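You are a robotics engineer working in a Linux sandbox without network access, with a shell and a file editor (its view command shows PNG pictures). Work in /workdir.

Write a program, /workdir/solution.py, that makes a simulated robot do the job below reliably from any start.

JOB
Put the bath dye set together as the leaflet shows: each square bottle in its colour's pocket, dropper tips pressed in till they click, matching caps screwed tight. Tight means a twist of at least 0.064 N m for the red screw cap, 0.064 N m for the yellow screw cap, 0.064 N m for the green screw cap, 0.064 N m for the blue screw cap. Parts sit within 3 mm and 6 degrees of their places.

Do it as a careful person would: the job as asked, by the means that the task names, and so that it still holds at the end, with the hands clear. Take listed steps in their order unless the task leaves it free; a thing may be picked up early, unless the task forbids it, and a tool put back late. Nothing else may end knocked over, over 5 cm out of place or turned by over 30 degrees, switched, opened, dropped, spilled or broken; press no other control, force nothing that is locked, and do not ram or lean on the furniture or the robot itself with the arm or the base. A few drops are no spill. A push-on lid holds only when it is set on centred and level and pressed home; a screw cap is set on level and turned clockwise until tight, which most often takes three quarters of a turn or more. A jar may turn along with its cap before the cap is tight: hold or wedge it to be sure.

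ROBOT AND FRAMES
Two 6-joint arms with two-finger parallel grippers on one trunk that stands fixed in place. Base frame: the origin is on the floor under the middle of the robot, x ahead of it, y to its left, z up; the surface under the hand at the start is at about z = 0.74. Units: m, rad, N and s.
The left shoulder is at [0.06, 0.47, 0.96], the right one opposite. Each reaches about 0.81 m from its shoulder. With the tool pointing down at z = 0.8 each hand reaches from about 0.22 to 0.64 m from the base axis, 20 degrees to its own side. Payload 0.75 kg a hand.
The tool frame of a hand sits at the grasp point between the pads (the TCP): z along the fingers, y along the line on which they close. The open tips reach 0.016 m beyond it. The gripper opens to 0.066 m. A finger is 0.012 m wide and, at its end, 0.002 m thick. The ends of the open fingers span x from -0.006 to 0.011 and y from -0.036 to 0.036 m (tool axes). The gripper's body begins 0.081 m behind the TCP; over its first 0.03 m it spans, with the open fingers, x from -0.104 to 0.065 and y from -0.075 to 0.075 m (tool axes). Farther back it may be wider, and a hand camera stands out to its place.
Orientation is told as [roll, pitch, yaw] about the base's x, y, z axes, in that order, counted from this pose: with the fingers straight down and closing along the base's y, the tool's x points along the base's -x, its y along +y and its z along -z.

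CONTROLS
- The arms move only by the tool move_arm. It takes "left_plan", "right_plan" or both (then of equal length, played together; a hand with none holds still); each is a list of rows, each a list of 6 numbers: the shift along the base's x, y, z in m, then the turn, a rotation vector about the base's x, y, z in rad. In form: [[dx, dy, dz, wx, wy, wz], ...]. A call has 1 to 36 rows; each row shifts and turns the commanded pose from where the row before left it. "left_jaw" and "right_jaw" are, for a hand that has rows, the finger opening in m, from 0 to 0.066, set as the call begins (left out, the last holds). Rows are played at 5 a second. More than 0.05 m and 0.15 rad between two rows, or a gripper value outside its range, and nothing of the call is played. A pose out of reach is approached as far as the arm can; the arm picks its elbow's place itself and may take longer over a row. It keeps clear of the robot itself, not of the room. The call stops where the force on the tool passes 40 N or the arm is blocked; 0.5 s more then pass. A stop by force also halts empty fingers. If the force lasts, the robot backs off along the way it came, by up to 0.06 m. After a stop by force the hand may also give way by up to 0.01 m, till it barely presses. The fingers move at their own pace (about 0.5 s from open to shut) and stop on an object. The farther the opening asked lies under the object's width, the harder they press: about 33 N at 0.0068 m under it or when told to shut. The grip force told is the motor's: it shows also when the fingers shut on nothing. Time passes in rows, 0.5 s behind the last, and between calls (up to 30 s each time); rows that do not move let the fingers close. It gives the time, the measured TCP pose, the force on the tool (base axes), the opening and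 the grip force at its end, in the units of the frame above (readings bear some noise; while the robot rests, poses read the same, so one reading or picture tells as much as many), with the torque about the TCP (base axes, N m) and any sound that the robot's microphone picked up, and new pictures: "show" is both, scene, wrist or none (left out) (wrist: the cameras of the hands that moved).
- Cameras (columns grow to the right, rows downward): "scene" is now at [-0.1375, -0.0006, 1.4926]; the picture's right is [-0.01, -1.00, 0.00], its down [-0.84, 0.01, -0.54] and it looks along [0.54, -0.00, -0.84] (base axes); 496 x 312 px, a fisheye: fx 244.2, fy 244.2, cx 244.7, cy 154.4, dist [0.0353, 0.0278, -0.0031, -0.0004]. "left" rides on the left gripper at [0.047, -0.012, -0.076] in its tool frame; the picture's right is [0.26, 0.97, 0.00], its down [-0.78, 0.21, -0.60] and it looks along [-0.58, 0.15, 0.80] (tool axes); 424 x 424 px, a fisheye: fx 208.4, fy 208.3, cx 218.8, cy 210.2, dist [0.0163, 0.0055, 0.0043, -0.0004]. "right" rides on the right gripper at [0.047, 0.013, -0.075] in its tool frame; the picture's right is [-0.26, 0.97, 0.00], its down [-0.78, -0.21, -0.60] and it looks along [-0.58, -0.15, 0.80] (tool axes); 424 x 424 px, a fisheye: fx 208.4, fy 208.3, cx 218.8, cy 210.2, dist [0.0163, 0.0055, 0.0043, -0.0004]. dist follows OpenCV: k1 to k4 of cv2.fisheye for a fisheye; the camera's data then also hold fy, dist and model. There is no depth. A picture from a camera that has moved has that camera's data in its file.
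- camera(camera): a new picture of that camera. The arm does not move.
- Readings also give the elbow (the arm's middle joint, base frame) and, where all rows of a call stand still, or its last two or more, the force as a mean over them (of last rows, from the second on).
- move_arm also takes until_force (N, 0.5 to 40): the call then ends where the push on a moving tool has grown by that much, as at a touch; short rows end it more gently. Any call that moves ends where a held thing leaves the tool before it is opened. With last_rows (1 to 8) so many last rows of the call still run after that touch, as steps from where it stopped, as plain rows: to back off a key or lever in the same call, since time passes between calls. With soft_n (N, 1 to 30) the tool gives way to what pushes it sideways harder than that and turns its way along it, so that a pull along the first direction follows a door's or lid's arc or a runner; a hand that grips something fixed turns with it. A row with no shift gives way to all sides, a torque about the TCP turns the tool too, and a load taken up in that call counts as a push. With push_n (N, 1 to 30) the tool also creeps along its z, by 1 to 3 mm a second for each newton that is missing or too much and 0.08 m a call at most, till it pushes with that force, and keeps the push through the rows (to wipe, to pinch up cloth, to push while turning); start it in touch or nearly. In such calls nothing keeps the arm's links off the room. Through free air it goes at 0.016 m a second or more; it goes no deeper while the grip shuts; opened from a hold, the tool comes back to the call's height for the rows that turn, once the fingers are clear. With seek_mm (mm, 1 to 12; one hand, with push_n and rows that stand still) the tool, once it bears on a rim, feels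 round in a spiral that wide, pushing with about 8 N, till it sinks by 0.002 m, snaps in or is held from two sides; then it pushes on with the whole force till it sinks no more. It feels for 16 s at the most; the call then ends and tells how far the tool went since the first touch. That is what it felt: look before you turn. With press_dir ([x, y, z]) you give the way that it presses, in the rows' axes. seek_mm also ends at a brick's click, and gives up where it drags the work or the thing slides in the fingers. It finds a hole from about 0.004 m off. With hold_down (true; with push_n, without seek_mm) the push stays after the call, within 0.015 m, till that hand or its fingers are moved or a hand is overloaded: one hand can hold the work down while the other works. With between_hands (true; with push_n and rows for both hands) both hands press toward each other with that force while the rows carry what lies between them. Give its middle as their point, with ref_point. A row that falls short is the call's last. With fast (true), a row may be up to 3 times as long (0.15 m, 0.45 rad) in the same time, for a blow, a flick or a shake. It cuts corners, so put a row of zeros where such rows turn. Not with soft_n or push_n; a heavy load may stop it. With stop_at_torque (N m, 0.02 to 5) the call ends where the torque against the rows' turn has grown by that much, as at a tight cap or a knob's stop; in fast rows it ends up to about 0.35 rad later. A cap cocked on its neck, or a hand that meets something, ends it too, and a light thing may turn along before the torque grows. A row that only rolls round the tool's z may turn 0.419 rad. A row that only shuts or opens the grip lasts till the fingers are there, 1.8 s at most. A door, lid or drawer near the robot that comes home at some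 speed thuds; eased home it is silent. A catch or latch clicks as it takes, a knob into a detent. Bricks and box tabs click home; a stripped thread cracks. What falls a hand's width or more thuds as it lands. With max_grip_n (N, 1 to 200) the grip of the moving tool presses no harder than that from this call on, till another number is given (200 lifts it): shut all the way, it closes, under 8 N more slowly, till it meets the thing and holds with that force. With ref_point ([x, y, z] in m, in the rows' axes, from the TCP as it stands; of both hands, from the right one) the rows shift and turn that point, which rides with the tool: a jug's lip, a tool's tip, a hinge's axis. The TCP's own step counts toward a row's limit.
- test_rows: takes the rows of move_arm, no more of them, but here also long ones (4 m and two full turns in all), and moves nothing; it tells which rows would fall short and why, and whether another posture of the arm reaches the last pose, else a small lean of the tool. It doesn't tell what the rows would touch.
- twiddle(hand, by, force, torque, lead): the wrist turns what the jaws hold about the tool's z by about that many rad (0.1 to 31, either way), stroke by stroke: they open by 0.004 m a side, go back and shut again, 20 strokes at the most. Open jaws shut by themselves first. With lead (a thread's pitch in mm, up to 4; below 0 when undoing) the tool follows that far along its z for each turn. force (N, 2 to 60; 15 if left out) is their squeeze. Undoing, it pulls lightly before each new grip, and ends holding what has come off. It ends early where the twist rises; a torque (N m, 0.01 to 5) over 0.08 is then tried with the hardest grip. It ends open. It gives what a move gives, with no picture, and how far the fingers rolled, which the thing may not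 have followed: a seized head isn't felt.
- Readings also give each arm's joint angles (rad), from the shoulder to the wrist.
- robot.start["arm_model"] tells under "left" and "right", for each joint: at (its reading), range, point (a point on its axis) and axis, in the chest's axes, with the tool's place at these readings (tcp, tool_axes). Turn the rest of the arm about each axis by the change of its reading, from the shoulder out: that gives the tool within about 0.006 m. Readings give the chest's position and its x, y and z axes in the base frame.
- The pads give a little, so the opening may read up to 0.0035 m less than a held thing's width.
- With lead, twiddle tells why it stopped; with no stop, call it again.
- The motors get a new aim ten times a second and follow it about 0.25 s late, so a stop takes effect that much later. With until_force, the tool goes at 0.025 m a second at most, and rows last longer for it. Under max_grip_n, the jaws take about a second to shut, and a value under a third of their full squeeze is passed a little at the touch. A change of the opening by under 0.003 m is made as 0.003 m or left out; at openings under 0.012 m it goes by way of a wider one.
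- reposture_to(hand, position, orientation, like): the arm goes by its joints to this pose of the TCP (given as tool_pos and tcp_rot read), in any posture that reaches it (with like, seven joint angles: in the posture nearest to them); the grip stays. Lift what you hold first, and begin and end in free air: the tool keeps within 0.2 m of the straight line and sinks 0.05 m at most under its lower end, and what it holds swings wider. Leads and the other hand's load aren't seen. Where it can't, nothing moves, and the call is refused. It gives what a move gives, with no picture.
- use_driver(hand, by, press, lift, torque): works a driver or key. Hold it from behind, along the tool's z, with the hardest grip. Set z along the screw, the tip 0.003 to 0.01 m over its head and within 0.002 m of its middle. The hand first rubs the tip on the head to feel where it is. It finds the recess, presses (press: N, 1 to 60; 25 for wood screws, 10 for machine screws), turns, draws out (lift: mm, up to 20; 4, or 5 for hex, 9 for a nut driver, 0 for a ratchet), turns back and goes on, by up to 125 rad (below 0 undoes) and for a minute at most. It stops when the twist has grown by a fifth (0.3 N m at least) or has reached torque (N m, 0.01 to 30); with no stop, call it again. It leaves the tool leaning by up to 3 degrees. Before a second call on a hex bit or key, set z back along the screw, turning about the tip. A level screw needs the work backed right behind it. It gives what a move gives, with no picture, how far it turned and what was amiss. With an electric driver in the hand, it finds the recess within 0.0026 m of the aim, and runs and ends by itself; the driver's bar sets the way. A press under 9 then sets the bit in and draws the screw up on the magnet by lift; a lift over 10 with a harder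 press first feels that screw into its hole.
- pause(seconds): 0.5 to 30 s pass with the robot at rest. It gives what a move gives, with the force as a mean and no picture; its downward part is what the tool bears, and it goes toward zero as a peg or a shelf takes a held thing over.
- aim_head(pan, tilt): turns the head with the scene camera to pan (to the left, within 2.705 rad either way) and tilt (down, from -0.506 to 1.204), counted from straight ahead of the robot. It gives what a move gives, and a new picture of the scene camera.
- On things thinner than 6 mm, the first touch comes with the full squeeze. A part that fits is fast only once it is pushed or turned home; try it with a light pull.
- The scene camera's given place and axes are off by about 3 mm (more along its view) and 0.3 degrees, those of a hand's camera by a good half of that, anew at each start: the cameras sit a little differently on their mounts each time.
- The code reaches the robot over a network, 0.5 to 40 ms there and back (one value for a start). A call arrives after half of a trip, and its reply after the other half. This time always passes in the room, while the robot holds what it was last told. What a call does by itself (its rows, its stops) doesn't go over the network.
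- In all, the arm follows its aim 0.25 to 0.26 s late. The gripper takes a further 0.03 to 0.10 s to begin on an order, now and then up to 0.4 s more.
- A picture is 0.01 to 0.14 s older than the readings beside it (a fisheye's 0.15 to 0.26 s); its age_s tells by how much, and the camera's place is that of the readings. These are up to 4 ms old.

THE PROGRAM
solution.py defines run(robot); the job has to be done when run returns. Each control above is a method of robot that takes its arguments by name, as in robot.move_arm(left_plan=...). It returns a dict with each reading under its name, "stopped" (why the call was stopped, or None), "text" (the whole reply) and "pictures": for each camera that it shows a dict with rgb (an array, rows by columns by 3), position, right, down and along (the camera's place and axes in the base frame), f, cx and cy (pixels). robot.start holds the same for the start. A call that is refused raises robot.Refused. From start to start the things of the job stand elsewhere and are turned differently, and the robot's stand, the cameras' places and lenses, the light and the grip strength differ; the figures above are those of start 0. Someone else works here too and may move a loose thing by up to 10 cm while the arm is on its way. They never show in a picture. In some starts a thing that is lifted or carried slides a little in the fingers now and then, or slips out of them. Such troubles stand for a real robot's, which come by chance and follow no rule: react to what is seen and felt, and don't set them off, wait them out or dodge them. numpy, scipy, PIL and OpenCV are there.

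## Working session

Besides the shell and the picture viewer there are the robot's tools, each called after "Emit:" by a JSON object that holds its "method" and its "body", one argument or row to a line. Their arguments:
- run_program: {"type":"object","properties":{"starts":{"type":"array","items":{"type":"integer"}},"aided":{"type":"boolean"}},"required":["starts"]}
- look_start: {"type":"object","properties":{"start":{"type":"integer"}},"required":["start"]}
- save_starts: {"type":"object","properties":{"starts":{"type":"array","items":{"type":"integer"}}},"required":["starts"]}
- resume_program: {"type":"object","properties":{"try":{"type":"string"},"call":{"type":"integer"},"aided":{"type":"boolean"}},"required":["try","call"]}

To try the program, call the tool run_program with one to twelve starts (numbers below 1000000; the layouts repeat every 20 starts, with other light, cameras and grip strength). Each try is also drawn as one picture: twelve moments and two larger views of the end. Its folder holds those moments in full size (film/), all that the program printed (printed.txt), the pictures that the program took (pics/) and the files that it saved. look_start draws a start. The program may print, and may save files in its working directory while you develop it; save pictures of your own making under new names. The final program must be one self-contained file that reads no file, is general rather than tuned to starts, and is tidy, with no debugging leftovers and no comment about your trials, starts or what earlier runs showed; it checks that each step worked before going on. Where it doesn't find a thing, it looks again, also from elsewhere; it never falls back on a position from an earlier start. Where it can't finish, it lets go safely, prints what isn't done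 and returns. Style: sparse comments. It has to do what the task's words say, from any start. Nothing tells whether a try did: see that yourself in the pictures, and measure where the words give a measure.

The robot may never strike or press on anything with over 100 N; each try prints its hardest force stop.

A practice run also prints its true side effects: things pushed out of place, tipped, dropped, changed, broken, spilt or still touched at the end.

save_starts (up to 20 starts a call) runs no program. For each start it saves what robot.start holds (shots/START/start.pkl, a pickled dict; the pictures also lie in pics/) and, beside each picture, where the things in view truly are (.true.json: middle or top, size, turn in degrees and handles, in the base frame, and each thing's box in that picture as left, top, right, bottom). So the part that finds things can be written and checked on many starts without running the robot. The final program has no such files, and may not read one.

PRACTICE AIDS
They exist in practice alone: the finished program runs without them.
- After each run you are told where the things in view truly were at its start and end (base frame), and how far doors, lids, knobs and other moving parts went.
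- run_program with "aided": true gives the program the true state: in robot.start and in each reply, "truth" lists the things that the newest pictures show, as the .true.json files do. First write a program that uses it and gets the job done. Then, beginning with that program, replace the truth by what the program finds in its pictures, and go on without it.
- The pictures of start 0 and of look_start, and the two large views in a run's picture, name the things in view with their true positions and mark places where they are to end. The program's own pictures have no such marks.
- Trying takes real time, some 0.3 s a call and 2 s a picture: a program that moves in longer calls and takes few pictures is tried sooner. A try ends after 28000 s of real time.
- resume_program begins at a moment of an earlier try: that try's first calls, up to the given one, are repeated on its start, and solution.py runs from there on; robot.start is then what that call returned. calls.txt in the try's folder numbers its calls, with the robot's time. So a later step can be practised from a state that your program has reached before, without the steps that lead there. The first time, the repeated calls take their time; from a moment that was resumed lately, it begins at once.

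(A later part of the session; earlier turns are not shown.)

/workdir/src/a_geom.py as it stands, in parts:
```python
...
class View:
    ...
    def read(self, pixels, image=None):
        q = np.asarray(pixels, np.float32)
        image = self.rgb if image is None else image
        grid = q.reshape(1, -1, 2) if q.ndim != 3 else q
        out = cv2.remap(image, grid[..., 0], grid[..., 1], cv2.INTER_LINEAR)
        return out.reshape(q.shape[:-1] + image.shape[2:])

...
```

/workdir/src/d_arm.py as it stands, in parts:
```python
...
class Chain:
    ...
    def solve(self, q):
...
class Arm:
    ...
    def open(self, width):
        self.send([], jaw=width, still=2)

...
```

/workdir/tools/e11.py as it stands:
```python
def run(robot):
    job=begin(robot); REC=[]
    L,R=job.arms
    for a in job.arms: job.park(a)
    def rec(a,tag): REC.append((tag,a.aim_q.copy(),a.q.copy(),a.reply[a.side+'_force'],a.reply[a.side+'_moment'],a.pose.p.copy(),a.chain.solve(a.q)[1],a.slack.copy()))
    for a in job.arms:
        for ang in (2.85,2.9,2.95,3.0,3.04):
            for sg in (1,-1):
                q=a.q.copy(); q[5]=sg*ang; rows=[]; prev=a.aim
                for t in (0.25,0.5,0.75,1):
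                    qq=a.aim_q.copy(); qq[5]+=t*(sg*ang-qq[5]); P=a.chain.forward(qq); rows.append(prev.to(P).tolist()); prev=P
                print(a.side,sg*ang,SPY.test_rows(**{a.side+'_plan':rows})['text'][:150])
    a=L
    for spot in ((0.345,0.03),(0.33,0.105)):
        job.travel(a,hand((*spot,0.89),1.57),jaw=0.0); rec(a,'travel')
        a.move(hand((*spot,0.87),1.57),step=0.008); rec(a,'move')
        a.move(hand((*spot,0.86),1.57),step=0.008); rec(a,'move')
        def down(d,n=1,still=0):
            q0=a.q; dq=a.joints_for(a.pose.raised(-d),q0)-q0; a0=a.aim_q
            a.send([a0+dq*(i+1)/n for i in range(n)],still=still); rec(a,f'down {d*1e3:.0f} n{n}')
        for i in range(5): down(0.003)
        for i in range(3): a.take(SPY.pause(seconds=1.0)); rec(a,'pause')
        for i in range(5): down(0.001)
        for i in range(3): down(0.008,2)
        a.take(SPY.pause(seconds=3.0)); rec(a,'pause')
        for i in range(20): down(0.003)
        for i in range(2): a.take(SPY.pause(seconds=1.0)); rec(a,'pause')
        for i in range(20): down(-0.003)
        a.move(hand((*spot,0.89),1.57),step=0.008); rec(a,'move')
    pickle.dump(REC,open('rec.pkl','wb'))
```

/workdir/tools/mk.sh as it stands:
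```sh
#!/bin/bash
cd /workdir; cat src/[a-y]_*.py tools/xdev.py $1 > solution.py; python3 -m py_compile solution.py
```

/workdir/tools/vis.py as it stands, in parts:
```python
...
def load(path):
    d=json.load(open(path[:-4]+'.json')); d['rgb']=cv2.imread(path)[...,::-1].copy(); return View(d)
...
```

```bash
cd /workdir && python3 - <<'EOF'
s=open('tools/e11.py').read()
s=s[:s.index('    for a in job.arms:\n        for ang')]+s[s.index('    a=L\n'):]
s=s.replace("for i in range(20): down(0.003)","for i in range(25):\n            down(0.003)\n            if a.reply['left_force'][2]>22: break").replace("range(20): down(-0.003)","range(16): down(-0.003)").replace("(0.33,0.105)","(0.31,0.085)")
open('tools/e11.py','w').write(s)
EOF
tools/mk.sh tools/e11.py
```

```text
(no output)
```

Emit:
{"method": "run_program", "body": {
  "starts": [7],
  "aided": true
}}

```text
start 7: the program ran to its end; ended at 107 s after 105 calls; force stops 0; side effects: none; picture: runs/021_start7/film.png
truly, at the start (base frame, m): dye stand middle [0.331, -0.03, 0.757], turned -94.0 degrees; red stock bottle middle [0.222, 0.261, 0.782], turned -85.0 degrees; yellow stock bottle middle [0.217, 0.393, 0.782], turned -93.0 degrees; green stock bottle middle [0.225, 0.195, 0.782], turned -84.0 degrees; blue stock bottle middle [0.22, 0.327, 0.782], turned -90.0 degrees; dropper tip middle [0.334, -0.273, 0.764], turned -90.0 degrees; red screw cap middle [0.271, -0.327, 0.764], turned -90.0 degrees; dropper tip middle [0.334, -0.329, 0.764], turned -90.0 degrees; yellow screw cap middle [0.27, -0.447, 0.764], turned -90.0 degrees; dropper tip middle [0.334, -0.385, 0.764], turned -90.0 degrees; green screw cap middle [0.271, -0.267, 0.764], turned -90.0 degrees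; dropper tip middle [0.333, -0.441, 0.764], turned -90.0 degrees; blue screw cap middle [0.271, -0.387, 0.764], turned -90.0 degrees; spare cup middle [0.465, -0.06, 0.763], turned -90.0 degrees; spare cup middle [0.48, 0.04, 0.763], turned -90.0 degrees; measuring jug middle [0.465, -0.225, 0.812], turned -90.0 degrees
truly, at the end (base frame, m): dye stand middle [0.331, -0.03, 0.757], turned -94.0 degrees; red stock bottle middle [0.222, 0.261, 0.782], turned -85.0 degrees; yellow stock bottle middle [0.217, 0.393, 0.782], turned -93.0 degrees; green stock bottle middle [0.225, 0.195, 0.782], turned -84.0 degrees; blue stock bottle middle [0.22, 0.327, 0.782], turned -90.0 degrees; dropper tip middle [0.334, -0.273, 0.764], turned -90.0 degrees; red screw cap middle [0.271, -0.327, 0.764], turned -90.0 degrees; dropper tip middle [0.334, -0.329, 0.764], turned -90.0 degrees; yellow screw cap middle [0.27, -0.447, 0.764], turned -90.0 degrees; dropper tip middle [0.334, -0.385, 0.764], turned -90.0 degrees; green screw cap middle [0.271, -0.267, 0.764], turned -90.0 degrees; dropper tip middle [0.333, -0.441, 0.764], turned -90.0 degrees; blue screw cap middle [0.271, -0.387, 0.764], turned -90.0 degrees; spare cup middle [0.48, 0.04, 0.763], turned -90.0 degrees; spare cup middle [0.465, -0.06, 0.763], turned -90.0 degrees; cap tray middle [0.299, -0.357, 0.748], turned -90.0 degrees
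```

```bash
cd /workdir && python3 - <<'EOF'
import pickle,numpy as np,glob
np.set_printoptions(suppress=True,linewidth=250,precision=1,sign=' ',formatter={'float':lambda x:'%6.1f'%x})
R=pickle.load(open(glob.glob('runs/021*/rec.pkl')[0],'rb'))
for tag,aim,q,F,M,p,J,sl in R:
    tau=J.T@np.r_[F,M]
    print(tag.ljust(11),p*1e3,'q-aim',(q-aim)*1e3,'F',np.array(F),'tau',tau[[0,1,2,4]], 'slack',sl[1]*1e3,sl[2]*1e3)
print(J)
print(np.round(J[2],3), np.round(np.linalg.solve(J,[0,0,-1,0,0,0]),3))
EOF
```

```text
travel      [ 344.4   28.5  890.2] q-aim [   0.5   11.8  -13.0    0.6   13.3    2.2] F [   0.1    0.8    1.4] tau [  -0.3   -0.5   -0.1    0.3] slack [  26.4   18.0] [   0.5    7.0]
move        [ 344.4   29.0  871.9] q-aim [   6.6    4.9   -6.7   -4.4    7.4    6.2] F [   0.3   -1.2    1.8] tau [   0.2   -0.9   -0.7   -0.1] slack [  22.9   18.0] [   0.3    7.0]
move        [ 345.5   31.6  859.9] q-aim [   3.7   -0.2    3.0   -3.8    1.2    2.0] F [   1.5   -1.2    2.7] tau [  -0.3   -1.4   -1.1   -0.2] slack [  19.3   18.0] [   7.2    7.0]
down 3 n1   [ 345.9   31.5  856.4] q-aim [   3.2    1.6    1.6   -3.8    0.9    1.5] F [   0.7   -1.2    1.9] tau [   0.0   -1.0   -0.8   -0.1] slack [  19.3   18.0] [   7.2    7.0]
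down 3 n1   [ 345.8   31.9  853.9] q-aim [   3.1   -2.5    7.4   -4.4   -3.6    1.6] F [   0.8   -1.6    2.5] tau [   0.1   -1.3   -1.1   -0.2] slack [  19.3   18.0] [   7.2    7.0]
down 3 n1   [ 346.1   31.8  850.1] q-aim [   2.5    1.4    2.9   -3.8   -0.3    0.8] F [  -0.3   -1.8    1.9] tau [   0.6   -1.0   -0.8   -0.1] slack [  19.3   18.0] [   7.2    7.0]
down 3 n1   [ 345.7   32.4  847.7] q-aim [   2.8   -4.0   10.8   -4.4   -5.6    3.3] F [   0.4   -1.9    2.2] tau [   0.4   -1.2   -1.0   -0.2] slack [  19.3   18.0] [   7.2    7.0]
down 3 n1   [ 346.2   32.0  844.7] q-aim [   2.4   -1.8    6.7   -4.4   -3.7    2.9] F [   1.0   -1.8    2.8] tau [   0.1   -1.5   -1.2   -0.2] slack [  19.3   18.0] [   7.2    7.0]
pause       [ 346.0   32.3  844.3] q-aim [   1.7   -1.7    8.1   -2.6   -4.0    1.6] F [   0.4   -1.2    1.5] tau [   0.2   -0.8   -0.6   -0.1] slack [  19.3   18.0] [   7.2    7.0]
pause       [ 345.8   32.6  843.8] q-aim [   2.2   -1.2    8.8   -3.8   -3.6    2.5] F [   1.0   -0.5    1.2] tau [  -0.3   -0.6   -0.5   -0.0] slack [  19.3   18.0] [   7.2    7.0]
pause       [ 345.8   32.9  843.3] q-aim [   1.8   -1.4   11.0   -3.8   -5.6    2.1] F [  -0.2   -0.3    1.1] tau [   0.2   -0.4   -0.2    0.1] slack [  19.3   18.0] [   7.2    7.0]
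down 1 n1   [ 345.5   33.2  841.0] q-aim [   1.9    2.4    8.5   -3.4   -1.9    2.1] F [  -2.1    1.7    1.2] tau [   0.5   -0.3    0.5    0.6] slack [  19.3   18.0] [   7.2    7.0]
down 1 n1   [ 345.3   33.7  838.6] q-aim [   1.7    5.1    8.6   -3.4   -1.0   -0.1] F [  -3.2    4.9    1.6] tau [  -0.0   -0.1    1.4    1.2] slack [  19.3   18.0] [   7.2    7.0]
down 1 n1   [ 345.6   33.3  838.5] q-aim [   1.4    5.0    5.5   -2.8    1.3    1.4] F [  -1.0    1.1    2.0] tau [   0.2   -0.7    0.0    0.4] slack [  19.3   18.0] [   7.2    7.0]
down 1 n1   [ 345.6   33.0  837.5] q-aim [   1.7    5.9    3.8   -2.8    2.1    1.7] F [  -1.4    1.7    1.1] tau [   0.1   -0.1    0.5    0.6] slack [  19.3   18.0] [   7.2    7.0]
down 1 n1   [ 345.9   32.4  837.1] q-aim [   1.7    4.3    4.7   -2.3   -1.6    0.4] F [   1.9   -1.8    2.0] tau [  -0.3   -1.2   -1.2   -0.4] slack [  19.3   18.0] [   7.2    7.0]
down 8 n2   [ 345.8   32.5  830.8] q-aim [   1.6   -0.2    7.0   -2.0   -1.7    0.3] F [   0.1   -1.4    3.0] tau [   0.3   -1.6   -1.1   -0.1] slack [  19.3   18.0] [   7.2    7.0]
down 8 n2   [ 345.6   33.6  823.2] q-aim [   0.8   -4.4   13.5   -2.0   -4.0   -0.6] F [   1.2   -1.2    2.8] tau [  -0.2   -1.5   -1.1   -0.2] slack [  19.3   18.0] [   7.2    7.0]
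down 8 n2   [ 345.3   33.4  814.5] q-aim [   1.8   -1.2   10.0   -2.9   -0.6    0.8] F [  -1.0    0.0    1.9] tau [   0.4   -0.7   -0.2    0.3] slack [  19.3   18.0] [   7.2    7.0]
pause       [ 345.1   33.8  813.7] q-aim [   1.1   -0.7   12.0   -1.0   -2.0   -0.7] F [   0.2    2.1    1.6] tau [  -0.7   -0.5    0.2    0.4] slack [  19.3   18.0] [   7.2    7.0]
down 3 n1   [ 345.2   33.7  810.7] q-aim [   1.4    0.9    8.9   -2.2    1.2    1.2] F [  -1.7    1.7    1.7] tau [   0.3   -0.3    0.5    0.7] slack [  19.3   18.0] [   7.2    7.0]
down 3 n1   [ 345.4   33.4  808.3] q-aim [   1.4    1.2    6.2   -2.2    3.6    1.2] F [  -0.5    1.6    2.5] tau [  -0.2   -0.9    0.0    0.5] slack [  19.3   18.0] [   7.2    7.0]
down 3 n1   [ 346.0   32.8  806.3] q-aim [   1.1   -0.1    4.8   -2.3    2.6    0.9] F [   1.1   -1.1    0.9] tau [  -0.2   -0.5   -0.6   -0.1] slack [  19.3   18.0] [   7.2    7.0]
down 3 n1   [ 346.3   32.4  802.9] q-aim [   0.6    1.1    4.0   -1.0    0.6   -0.1] F [   0.1   -0.3    2.4] tau [   0.1   -1.1   -0.5    0.1] slack [  19.3   18.0] [   7.2    7.0]
down 3 n1   [ 346.4   32.2  800.5] q-aim [   1.0    0.5    2.9   -2.0    1.7    0.6] F [   1.7   -1.7    2.2] tau [  -0.2   -1.4   -1.2   -0.3] slack [  19.3   18.0] [   7.2    7.0]
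down 3 n1   [ 346.3   32.4  797.5] q-aim [   0.9   -0.2    4.4   -2.0    0.9    0.6] F [   1.0   -2.1    2.6] tau [   0.2   -1.6   -1.3   -0.3] slack [  19.3   18.0] [   7.2    7.0]
down 3 n1   [ 345.8   33.0  792.6] q-aim [   1.0    3.7    3.7   -1.6    2.6    0.5] F [  -1.1    0.6    1.7] tau [   0.3   -0.6    0.1    0.4] slack [  19.3   18.0] [   7.2    7.0]
down 3 n1   [ 346.1   32.8  790.3] q-aim [   1.4    2.9    2.7   -3.5    3.4    1.7] F [   0.6    0.4    1.3] tau [  -0.4   -0.5   -0.2    0.1] slack [  19.3   18.0] [   7.2    7.0]
down 3 n1   [ 346.6   32.1  788.7] q-aim [   0.8    0.8    1.7   -2.0    2.6    0.4] F [  -0.1    1.8    9.1] tau [  -0.5   -4.3   -1.7    0.5] slack [  19.3   18.0] [   7.2    7.0]
down 3 n1   [ 346.7   32.0  788.6] q-aim [   0.7   -3.8   -0.2   -2.0    9.1    0.4] F [   0.2    1.0   15.4] tau [  -0.4   -7.6   -3.5    0.5] slack [  19.3   18.0] [   7.2    7.0]
down 3 n1   [ 346.7   32.0  788.6] q-aim [   0.3  -10.1    1.0   -0.8   12.6   -0.6] F [  -5.3    8.2   15.7] tau [  -0.1   -6.3   -0.6    2.2] slack [  19.3   18.0] [   7.2    7.0]
down 3 n1   [ 346.8   32.0  788.6] q-aim [   0.1  -15.2   -0.4   -0.8   19.0   -0.7] F [  -2.7    5.3   20.5] tau [  -0.4   -9.3   -3.1    1.6] slack [  19.3   18.0] [   7.2    7.0]
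down 3 n1   [ 346.8   31.9  788.5] q-aim [   0.9  -20.7   -0.5   -2.7   23.5    0.9] F [  -4.9    8.0   25.5] tau [  -0.1  -11.2   -3.1    2.4] slack [  19.3   18.0] [   7.2    7.0]
pause       [ 346.8   31.9  788.5] q-aim [   0.7  -21.2    0.6   -2.1   22.1    0.4] F [  -4.6    8.8   25.5] tau [  -0.5  -11.1   -2.9    2.5] slack [  19.3   18.0] [   7.2    7.0]
pause       [ 346.9   31.9  788.5] q-aim [   0.5  -21.1    0.3   -2.1   22.3    0.3] F [  -5.2    8.9   25.2] tau [  -0.3  -10.9   -2.8    2.5] slack [  19.3   18.0] [   7.2    7.0]
down -3 n1  [ 346.8   31.9  788.5] q-aim [   0.7  -16.1    1.8   -2.0   15.8    0.4] F [  -5.4    7.3   21.6] tau [   0.3   -9.5   -2.5    2.0] slack [  19.3   18.0] [   7.2    7.0]
down -3 n1  [ 346.8   32.0  788.6] q-aim [   0.6  -11.4    3.4   -2.0    9.5    0.3] F [  -4.6    5.8   18.1] tau [   0.4   -8.1   -2.2    1.6] slack [  19.3   18.0] [   7.2    7.0]
down -3 n1  [ 346.7   32.0  788.6] q-aim [   0.7   -6.4    4.9   -2.0    3.0    0.4] F [  -3.0    5.0   16.2] tau [  -0.1   -7.4   -2.2    1.3] slack [  19.3   18.0] [   7.2    7.0]
down -3 n1  [ 346.7   32.0  788.6] q-aim [   0.7   -1.2    6.0   -2.0   -3.3    0.4] F [  -2.8    4.1   10.4] tau [   0.1   -4.7   -1.2    0.9] slack [  19.3   18.0] [   7.2    7.0]
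down -3 n1  [ 346.6   32.1  788.7] q-aim [   0.1    4.1    6.6   -0.1   -8.0   -1.1] F [  -3.3    4.3    2.6] tau [   0.2   -0.7    0.9    0.8] slack [  19.3   18.0] [   7.2    7.0]
down -3 n1  [ 345.7   33.2  789.2] q-aim [   0.5    7.5    9.1   -0.4   -8.2   -0.6] F [  -2.0    2.7    1.3] tau [   0.1   -0.3    0.6    0.5] slack [  19.3   18.0] [   7.2    7.0]
down -3 n1  [ 345.1   34.3  789.0] q-aim [   0.5   14.2    8.0   -0.9   -5.8   -0.3] F [  -1.2    2.8    0.3] tau [  -0.3    0.2    0.8    0.4] slack [  19.3   18.0] [   7.2    7.0]
down -3 n1  [ 344.6   35.2  789.0] q-aim [   0.2   19.3    9.4   -0.6   -7.2   -0.7] F [  -2.2    2.1   -0.8] tau [   0.3    0.7    1.0    0.4] slack [  19.3   18.0] [   7.2    7.0]
down -3 n1  [ 343.8   36.0  789.1] q-aim [   1.1   24.1   10.8   -1.8   -8.2    0.7] F [  -1.4    2.0   -0.7] tau [   0.0    0.7    0.9    0.4] slack [  19.3   18.0] [   7.2    7.0]
down -3 n1  [ 343.3   37.0  789.3] q-aim [   0.9   29.2   11.6   -2.0   -8.2    0.7] F [  -1.3    1.5   -1.5] tau [   0.1    1.0    0.9    0.2] slack [  19.3   18.0] [   7.2    7.0]
down -3 n1  [ 342.7   37.6  789.7] q-aim [   0.6   34.0   11.9   -0.1   -8.6   -0.4] F [  -0.1    1.6   -1.7] tau [  -0.4    1.0    0.8    0.1] slack [  19.3   18.0] [   7.2    7.0]
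down -3 n1  [ 342.1   38.9  790.1] q-aim [   0.4   39.2   11.7   -0.7   -5.6   -0.2] F [  -0.8    2.1   -1.8] tau [  -0.2    1.2    1.1    0.3] slack [  19.3   18.0] [   7.2    7.0]
down -3 n1  [ 341.6   39.5  790.3] q-aim [   0.4   44.8   11.3   -0.4   -5.8   -0.2] F [   0.0    1.2   -2.4] tau [  -0.3    1.3    0.8    0.0] slack [  19.3   18.0] [   7.2    7.0]
down -3 n1  [ 341.5   39.7  791.5] q-aim [   0.4   47.2   13.5   -0.3  -10.4   -0.3] F [   1.4   -3.3   -3.7] tau [   0.3    1.2   -0.4   -0.9] slack [  19.3   18.0] [   7.2    7.0]
down -3 n1  [ 341.3   39.9  794.1] q-aim [   0.5   46.9   15.5   -0.3  -12.1   -0.2] F [   1.1   -2.7   -3.4] tau [   0.3    1.1   -0.2   -0.7] slack [  19.3   18.0] [   7.2    7.0]
down -3 n1  [ 341.9   39.2  798.4] q-aim [   0.9   44.6   15.0   -2.2  -14.0    0.9] F [   2.8   -4.1   -3.3] tau [  -0.1    0.7   -0.9   -1.2] slack [  19.3   18.0] [   7.2    7.0]
move        [ 345.0   32.6  885.3] q-aim [  -4.4   42.8   20.5    3.0   -4.6   -2.7] F [   0.0    0.8   -2.8] tau [  -0.2    1.4    0.8   -0.0] slack [  22.1   19.5] [  10.4    7.5]
travel      [ 309.3   84.0  888.3] q-aim [   0.4   10.5   -4.1    0.3    9.2    1.2] F [   1.8   -2.3    2.1] tau [  -0.1   -1.0   -1.4   -0.4] slack [  26.2   19.2] [   6.7    7.5]
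move        [ 311.5   84.7  873.1] q-aim [   1.8    2.0   -3.9   -2.4    8.3   -1.1] F [   0.2   -1.6    2.2] tau [   0.3   -0.9   -0.9   -0.1] slack [  21.8   19.5] [   3.9    7.6]
move        [ 310.5   85.6  860.8] q-aim [  -4.3   -2.2    1.1    1.0    3.4    1.9] F [   0.3   -0.1    2.8] tau [  -0.1   -1.1   -0.7    0.1] slack [  18.9   19.6] [   7.1    7.6]
down 3 n1   [ 309.9   85.4  857.4] q-aim [  -2.9   -2.1    2.3    1.0    2.0    1.3] F [   1.2   -0.7    1.4] tau [  -0.3   -0.6   -0.6   -0.1] slack [  18.9   19.6] [   7.1    7.6]
down 3 n1   [ 309.3   85.0  853.9] q-aim [  -1.6    0.4   -0.0    1.7    4.7    0.3] F [   1.8   -0.1    1.0] tau [  -0.7   -0.4   -0.5   -0.0] slack [  18.9   19.6] [   7.1    7.6]
down 3 n1   [ 309.4   84.7  851.4] q-aim [  -0.7   -0.2   -0.9   -0.2    5.1    2.1] F [   0.3   -1.2    3.0] tau [   0.2   -1.4   -1.0   -0.1] slack [  18.9   19.6] [   7.1    7.6]
down 3 n1   [ 308.7   85.3  848.1] q-aim [  -0.6   -3.2    5.5    1.0    0.0    1.6] F [   0.4   -1.3    1.0] tau [   0.2   -0.4   -0.5   -0.1] slack [  18.9   19.6] [   7.1    7.6]
down 3 n1   [ 308.3   85.2  845.8] q-aim [   0.5   -4.3    4.7    0.4    2.7    1.0] F [   1.5   -2.0    2.5] tau [  -0.1   -1.3   -1.4   -0.4] slack [  18.9   19.6] [   7.1    7.6]
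pause       [ 308.1   85.5  844.9] q-aim [   0.7   -3.3    6.5   -0.2    0.8    1.6] F [   0.8   -1.0    2.4] tau [  -0.1   -1.1   -0.9   -0.1] slack [  18.9   19.6] [   7.1    7.6]
pause       [ 307.8   85.7  844.4] q-aim [   0.8   -1.9    5.9    0.4    2.8    1.3] F [   0.4    0.3    2.2] tau [  -0.2   -0.9   -0.4    0.1] slack [  18.9   19.6] [   7.1    7.6]
pause       [ 307.5   85.7  844.0] q-aim [   1.4   -1.7    7.1    0.4    1.4    1.8] F [   1.1   -0.3    2.1] tau [  -0.3   -1.0   -0.7   -0.1] slack [  18.9   19.6] [   7.1    7.6]
down 1 n1   [ 307.5   85.8  842.8] q-aim [   1.7   -0.6    6.0   -0.8    3.1    2.8] F [   0.1    1.3    2.2] tau [  -0.4   -0.8   -0.1    0.3] slack [  18.9   19.6] [   7.1    7.6]
down 1 n1   [ 307.4   85.9  842.6] q-aim [   1.4   -2.0    5.4    0.1    5.6    2.0] F [  -1.2    0.0    2.7] tau [   0.5   -1.0   -0.3    0.3] slack [  18.9   19.6] [   7.1    7.6]
down 1 n1   [ 307.2   85.9  839.9] q-aim [   2.0    1.0    6.6   -0.5    2.2    3.0] F [  -1.4    3.5    1.0] tau [  -0.3    0.1    1.2    0.9] slack [  18.9   19.6] [   7.1    7.6]
down 1 n1   [ 307.8   85.1  839.5] q-aim [   1.5    1.1    4.1    0.4    1.6    2.0] F [   1.2   -1.6    2.6] tau [  -0.1   -1.2   -1.2   -0.2] slack [  18.9   19.6] [   7.1    7.6]
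down 1 n1   [ 307.7   85.3  839.0] q-aim [   1.5   -0.4    4.8    0.4    2.4    1.9] F [  -1.2    2.0    1.3] tau [  -0.0   -0.2    0.6    0.6] slack [  18.9   19.6] [   7.1    7.6]
down 8 n2   [ 308.5   84.0  832.8] q-aim [   1.8   -0.8   -1.6   -0.2    6.3    2.6] F [   1.4   -0.5    1.2] tau [  -0.4   -0.6   -0.6   -0.1] slack [  18.9   19.6] [   7.1    7.6]
down 8 n2   [ 308.5   84.3  824.1] q-aim [   1.3    2.5   -4.8    0.1   11.3    1.9] F [   0.8   -2.1    2.1] tau [   0.2   -1.1   -1.1   -0.3] slack [  18.9   19.6] [   7.1    7.6]
down 8 n2   [ 308.8   83.5  815.9] q-aim [   1.7    5.2   -9.0    0.2   12.7    2.3] F [   1.0   -1.0    2.3] tau [  -0.1   -1.1   -0.9   -0.1] slack [  18.9   19.6] [   7.1    7.6]
pause       [ 308.5   84.7  815.0] q-aim [   1.0    4.1   -3.3   -0.5    9.0    2.0] F [   0.9   -0.7    1.7] tau [  -0.2   -0.8   -0.7   -0.1] slack [  18.9   19.6] [   7.1    7.6]
down 3 n1   [ 308.7   84.2  812.8] q-aim [   1.3    4.1   -6.5   -0.5   12.2    2.2] F [   0.0   -0.8    2.2] tau [   0.2   -1.0   -0.6    0.0] slack [  18.9   19.6] [   7.1    7.6]
down 3 n1   [ 308.6   84.1  810.0] q-aim [   1.6    3.8   -6.7   -0.5   12.8    2.5] F [  -0.2   -1.4    2.4] tau [   0.4   -1.1   -0.8   -0.0] slack [  18.9   19.6] [   7.1    7.6]
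down 3 n1   [ 308.6   84.4  807.2] q-aim [   1.0    2.3   -4.7    0.2   11.4   -0.4] F [  -0.1   -1.8    2.0] tau [   0.4   -1.0   -0.9   -0.1] slack [  18.9   19.6] [   7.1    7.6]
down 3 n1   [ 308.7   84.6  803.7] q-aim [   0.9    2.6   -3.3   -0.9    9.1    0.1] F [  -0.2   -1.5    2.1] tau [   0.5   -0.9   -0.7   -0.0] slack [  18.9   19.6] [   7.1    7.6]
down 3 n1   [ 308.6   85.0  800.9] q-aim [   0.3    1.5   -2.0    0.2    9.5   -1.1] F [   1.0   -0.6    3.1] tau [  -0.2   -1.4   -1.0   -0.1] slack [  18.9   19.6] [   7.1    7.6]
down 3 n1   [ 308.2   85.5  795.8] q-aim [   0.9    6.7   -3.2   -1.2   10.8    1.3] F [  -2.1    1.0    1.3] tau [   0.6   -0.1    0.6    0.6] slack [  18.9   19.6] [   7.1    7.6]
down 3 n1   [ 308.5   85.3  793.6] q-aim [   0.1    5.1   -3.5    0.2   11.0   -0.3] F [  -1.3    0.8    1.5] tau [   0.3   -0.3    0.3    0.4] slack [  18.9   19.6] [   7.1    7.6]
down 3 n1   [ 308.8   84.6  791.2] q-aim [   0.5    3.3   -2.5   -0.2    6.8    0.3] F [   0.7   -1.2    1.9] tau [   0.0   -0.9   -0.8   -0.1] slack [  18.9   19.6] [   7.1    7.6]
down 3 n1   [ 308.9   84.6  789.0] q-aim [   0.3    1.8   -3.0   -0.2    8.8    0.1] F [   0.1    1.8    7.8] tau [  -0.5   -3.1   -1.1    0.5] slack [  18.9   19.6] [   7.1    7.6]
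down 3 n1   [ 309.0   84.6  789.0] q-aim [   0.1   -4.1   -4.2   -0.2   15.9    0.9] F [  -0.7    2.1   16.2] tau [  -0.2   -6.8   -2.8    0.7] slack [  18.9   19.6] [   7.1    7.6]
down 3 n1   [ 309.1   84.5  789.0] q-aim [  -0.2  -10.3   -4.9    0.5   22.0    0.1] F [  -2.8    3.2   19.8] tau [   0.3   -8.0   -2.8    1.2] slack [  18.9   19.6] [   7.1    7.6]
down 3 n1   [ 309.1   84.5  788.9] q-aim [  -0.2  -16.1   -5.8    0.6   28.7    0.1] F [  -4.1    8.2   24.6] tau [  -0.5   -9.3   -2.0    2.2] slack [  18.9   19.6] [   7.1    7.6]
pause       [ 309.1   84.5  788.9] q-aim [  -0.2  -16.1   -5.8    0.6   28.7    0.1] F [  -4.4    7.8   24.8] tau [  -0.2   -9.5   -2.1    2.2] slack [  18.9   19.6] [   7.1    7.6]
pause       [ 309.1   84.5  788.9] q-aim [  -0.2  -16.1   -5.8    0.6   28.7    0.1] F [  -4.4    6.9   24.8] tau [  -0.0   -9.6   -2.4    2.0] slack [  18.9   19.6] [   7.1    7.6]
down -3 n1  [ 309.1   84.5  788.9] q-aim [  -0.2  -10.1   -4.8    0.5   21.7    0.1] F [  -3.7    2.9   21.1] tau [   0.7   -8.6   -3.0    1.2] slack [  18.9   19.6] [   7.1    7.6]
down -3 n1  [ 309.1   84.5  789.0] q-aim [  -0.2   -4.3   -3.8    0.5   14.9    0.1] F [  -2.1    3.2   17.2] tau [   0.0   -7.1   -2.5    0.9] slack [  18.9   19.6] [   7.1    7.6]
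down -3 n1  [ 309.0   84.5  789.0] q-aim [   0.4    1.3   -2.0   -0.6    7.0    0.4] F [  -1.6    1.3   12.9] tau [   0.3   -5.5   -2.3    0.5] slack [  18.9   19.6] [   7.1    7.6]
down -3 n1  [ 308.9   84.6  789.0] q-aim [   0.4    6.9   -0.3   -0.6   -0.4    0.5] F [  -0.9   -1.1    8.4] tau [   0.6   -4.1   -2.3   -0.2] slack [  18.9   19.6] [   7.1    7.6]
down -3 n1  [ 308.8   84.6  789.1] q-aim [   0.6   12.6    0.9   -0.6   -7.3    0.7] F [   2.9   -3.3    4.8] tau [  -0.3   -3.2   -3.0   -1.1] slack [  18.9   19.6] [   7.1    7.6]
down -3 n1  [ 307.3   86.6  789.2] q-aim [   0.5   18.6    1.6    0.9   -1.3   -0.3] F [   1.1   -1.4    1.5] tau [  -0.1   -1.2   -1.3   -0.6] slack [  18.9   19.6] [   7.1    7.6]
down -3 n1  [ 306.2   88.5  789.5] q-aim [   0.6   23.7    3.3   -0.1    2.2    0.5] F [   0.6    1.1   -1.9] tau [  -0.5    0.8    0.5   -0.1] slack [  18.9   19.6] [   7.1    7.6]
down -3 n1  [ 305.4   89.7  789.7] q-aim [   0.6   30.1    2.9    0.3    4.8   -0.7] F [   0.1    2.0   -1.9] tau [  -0.5    1.0    0.9    0.2] slack [  18.9   19.6] [   7.1    7.6]
down -3 n1  [ 305.1   90.3  789.9] q-aim [   0.4   35.9    3.6    0.3    2.0   -0.8] F [  -0.1    1.1   -2.2] tau [  -0.2    1.0    0.7    0.0] slack [  18.9   19.6] [   7.1    7.6]
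down -3 n1  [ 304.8   90.8  790.1] q-aim [   0.5   41.2    5.3   -0.1   -2.8   -0.4] F [   0.3   -2.8   -2.0] tau [   0.6    0.3   -0.7   -0.7] slack [  18.9   19.6] [   7.1    7.6]
down -3 n1  [ 304.3   91.3  791.3] q-aim [   1.0   45.3    4.9   -0.7   -2.2    0.6] F [   1.2   -3.1   -4.6] tau [   0.3    1.3   -0.4   -0.9] slack [  18.9   19.6] [   7.1    7.6]
down -3 n1  [ 304.0   91.8  794.3] q-aim [   0.5   44.9    5.9    0.7   -0.7    0.3] F [   2.1   -1.5   -3.3] tau [  -0.4    0.9   -0.3   -0.7] slack [  18.9   19.6] [   7.1    7.6]
down -3 n1  [ 303.9   92.0  797.7] q-aim [   0.9   42.4    8.8   -0.6   -3.1    1.4] F [   1.2   -2.7   -4.0] tau [   0.2    1.2   -0.3   -0.8] slack [  18.9   19.6] [   7.1    7.6]
down -3 n1  [ 303.8   92.2  799.8] q-aim [   0.6   45.1    7.6    0.0   -1.8    0.8] F [   1.2   -1.8   -4.0] tau [   0.0    1.3   -0.1   -0.6] slack [  18.9   19.6] [   7.1    7.6]
down -3 n1  [ 303.1   93.0  801.4] q-aim [   1.0   47.0    9.9    0.0   -2.4    0.2] F [  -0.3    1.1   -3.9] tau [  -0.2    1.7    1.1   -0.0] slack [  18.9   19.6] [   7.1    7.6]
down -3 n1  [ 303.1   93.2  804.3] q-aim [   0.7   46.7   10.8    0.0   -3.0    0.0] F [   0.0    1.2   -2.9] tau [  -0.3    1.3    0.9    0.0] slack [  18.9   19.6] [   7.1    7.6]
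move        [ 308.5   84.7  886.5] q-aim [   4.8   47.7   12.0   -4.7    0.6    3.3] F [  -0.4   -0.3   -3.7] tau [   0.2    1.5    0.8   -0.2] slack [  23.5   21.2] [   5.8    7.4]
[[  -0.4   -0.0   -0.2   -0.2   -0.1   -0.0]
 [  -0.2    0.1    0.3   -0.1    0.2    0.0]
 [  -0.0   -0.5   -0.3   -0.0    0.0    0.0]
 [   0.0    0.8    0.8   -0.5    0.8    0.0]
 [   0.0    0.5    0.5    0.8    0.5   -0.0]
 [  -1.0    0.0    0.0    0.4    0.0    1.0]]
[  -0.0   -0.5   -0.3   -0.0    0.0    0.0] [   0.0    1.3    1.4   -0.0   -2.7    0.0]
```

```bash
cd /workdir; for r in 019 020 021; do stat -c '%y %n' runs/$r*/solution.py runs/$r*/printed.txt runs/$r*/film.png runs/$r*/snap* runs/$r*/rec.pkl 2>/dev/null; done; stat -c '%y %n' tools/e11.py solution.py; ls -l --time-style=full-iso runs/019*/pics | awk '{print $7,$9}' | grep png | head -50
```

```text
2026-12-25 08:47:41.627009223 +0000 runs/019_start7/solution.py
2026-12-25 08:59:12.698677023 +0000 runs/019_start7/printed.txt
1970-01-01 00:00:00.000000000 +0000 runs/019_start7/film.png
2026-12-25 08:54:22.622677023 +0000 runs/019_start7/snap_196.pkl
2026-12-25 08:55:07.865927081 +0000 runs/019_start7/snap_223.pkl
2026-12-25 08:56:32.270677023 +0000 runs/019_start7/snap_268.pkl
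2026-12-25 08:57:20.909882137 +0000 runs/019_start7/snap_298.pkl
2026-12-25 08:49:42.489848841 +0000 runs/019_start7/snap_33.pkl
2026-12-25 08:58:44.799346868 +0000 runs/019_start7/snap_348.pkl
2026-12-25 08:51:34.962677023 +0000 runs/019_start7/snap_88.pkl
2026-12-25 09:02:29.504651416 +0000 runs/020_start7/solution.py
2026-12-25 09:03:24.810677023 +0000 runs/020_start7/printed.txt
1970-01-01 00:00:00.000000000 +0000 runs/020_start7/film.png
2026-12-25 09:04:47.805263819 +0000 runs/021_start7/solution.py
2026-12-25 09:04:48.415054118 +0000 runs/021_start7/printed.txt
1970-01-01 00:00:00.000000000 +0000 runs/021_start7/film.png
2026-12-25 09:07:06.218156344 +0000 runs/021_start7/rec.pkl
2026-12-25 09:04:12.116649612 +0000 tools/e11.py
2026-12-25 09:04:12.126677023 +0000 solution.py
00:00:00.000000000 000_left.png
00:00:00.000000000 000_right.png
00:00:00.000000000 000_scene.png
00:00:00.000000000 003_scene.png
00:00:00.000000000 005_scene.png
00:00:00.000000000 009_left.png
00:00:00.000000000 012_left.png
00:00:00.000000000 016_left.png
00:00:00.000000000 020_left.png
00:00:00.000000000 023_scene.png
00:00:00.000000000 027_right.png
00:00:00.000000000 030_right.png
00:00:00.000000000 034_right.png
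00:00:00.000000000 038_right.png
00:00:00.000000000 041_scene.png
00:00:00.000000000 045_left.png
00:00:00.000000000 053_left.png
00:00:00.000000000 058_left.png
00:00:00.000000000 064_left.png
00:00:00.000000000 072_left.png
00:00:00.000000000 079_left.png
00:00:00.000000000 112_left.png
00:00:00.000000000 121_left.png
00:00:00.000000000 126_left.png
00:00:00.000000000 136_left.png
00:00:00.000000000 144_left.png
00:00:00.000000000 195_left.png
00:00:00.000000000 227_left.png
00:00:00.000000000 231_left.png
00:00:00.000000000 235_left.png
00:00:00.000000000 244_left.png
00:00:00.000000000 259_right.png
00:00:00.000000000 264_right.png
00:00:00.000000000 269_right.png
00:00:00.000000000 275_right.png
00:00:00.000000000 280_right.png
00:00:00.000000000 306_left.png
00:00:00.000000000 309_left.png
00:00:00.000000000 315_left.png
00:00:00.000000000 324_left.png
00:00:00.000000000 338_right.png
00:00:00.000000000 342_right.png
00:00:00.000000000 347_right.png
00:00:00.000000000 356_right.png
00:00:00.000000000 360_right.png
00:00:00.000000000 389_right.png
00:00:00.000000000 393_right.png
```

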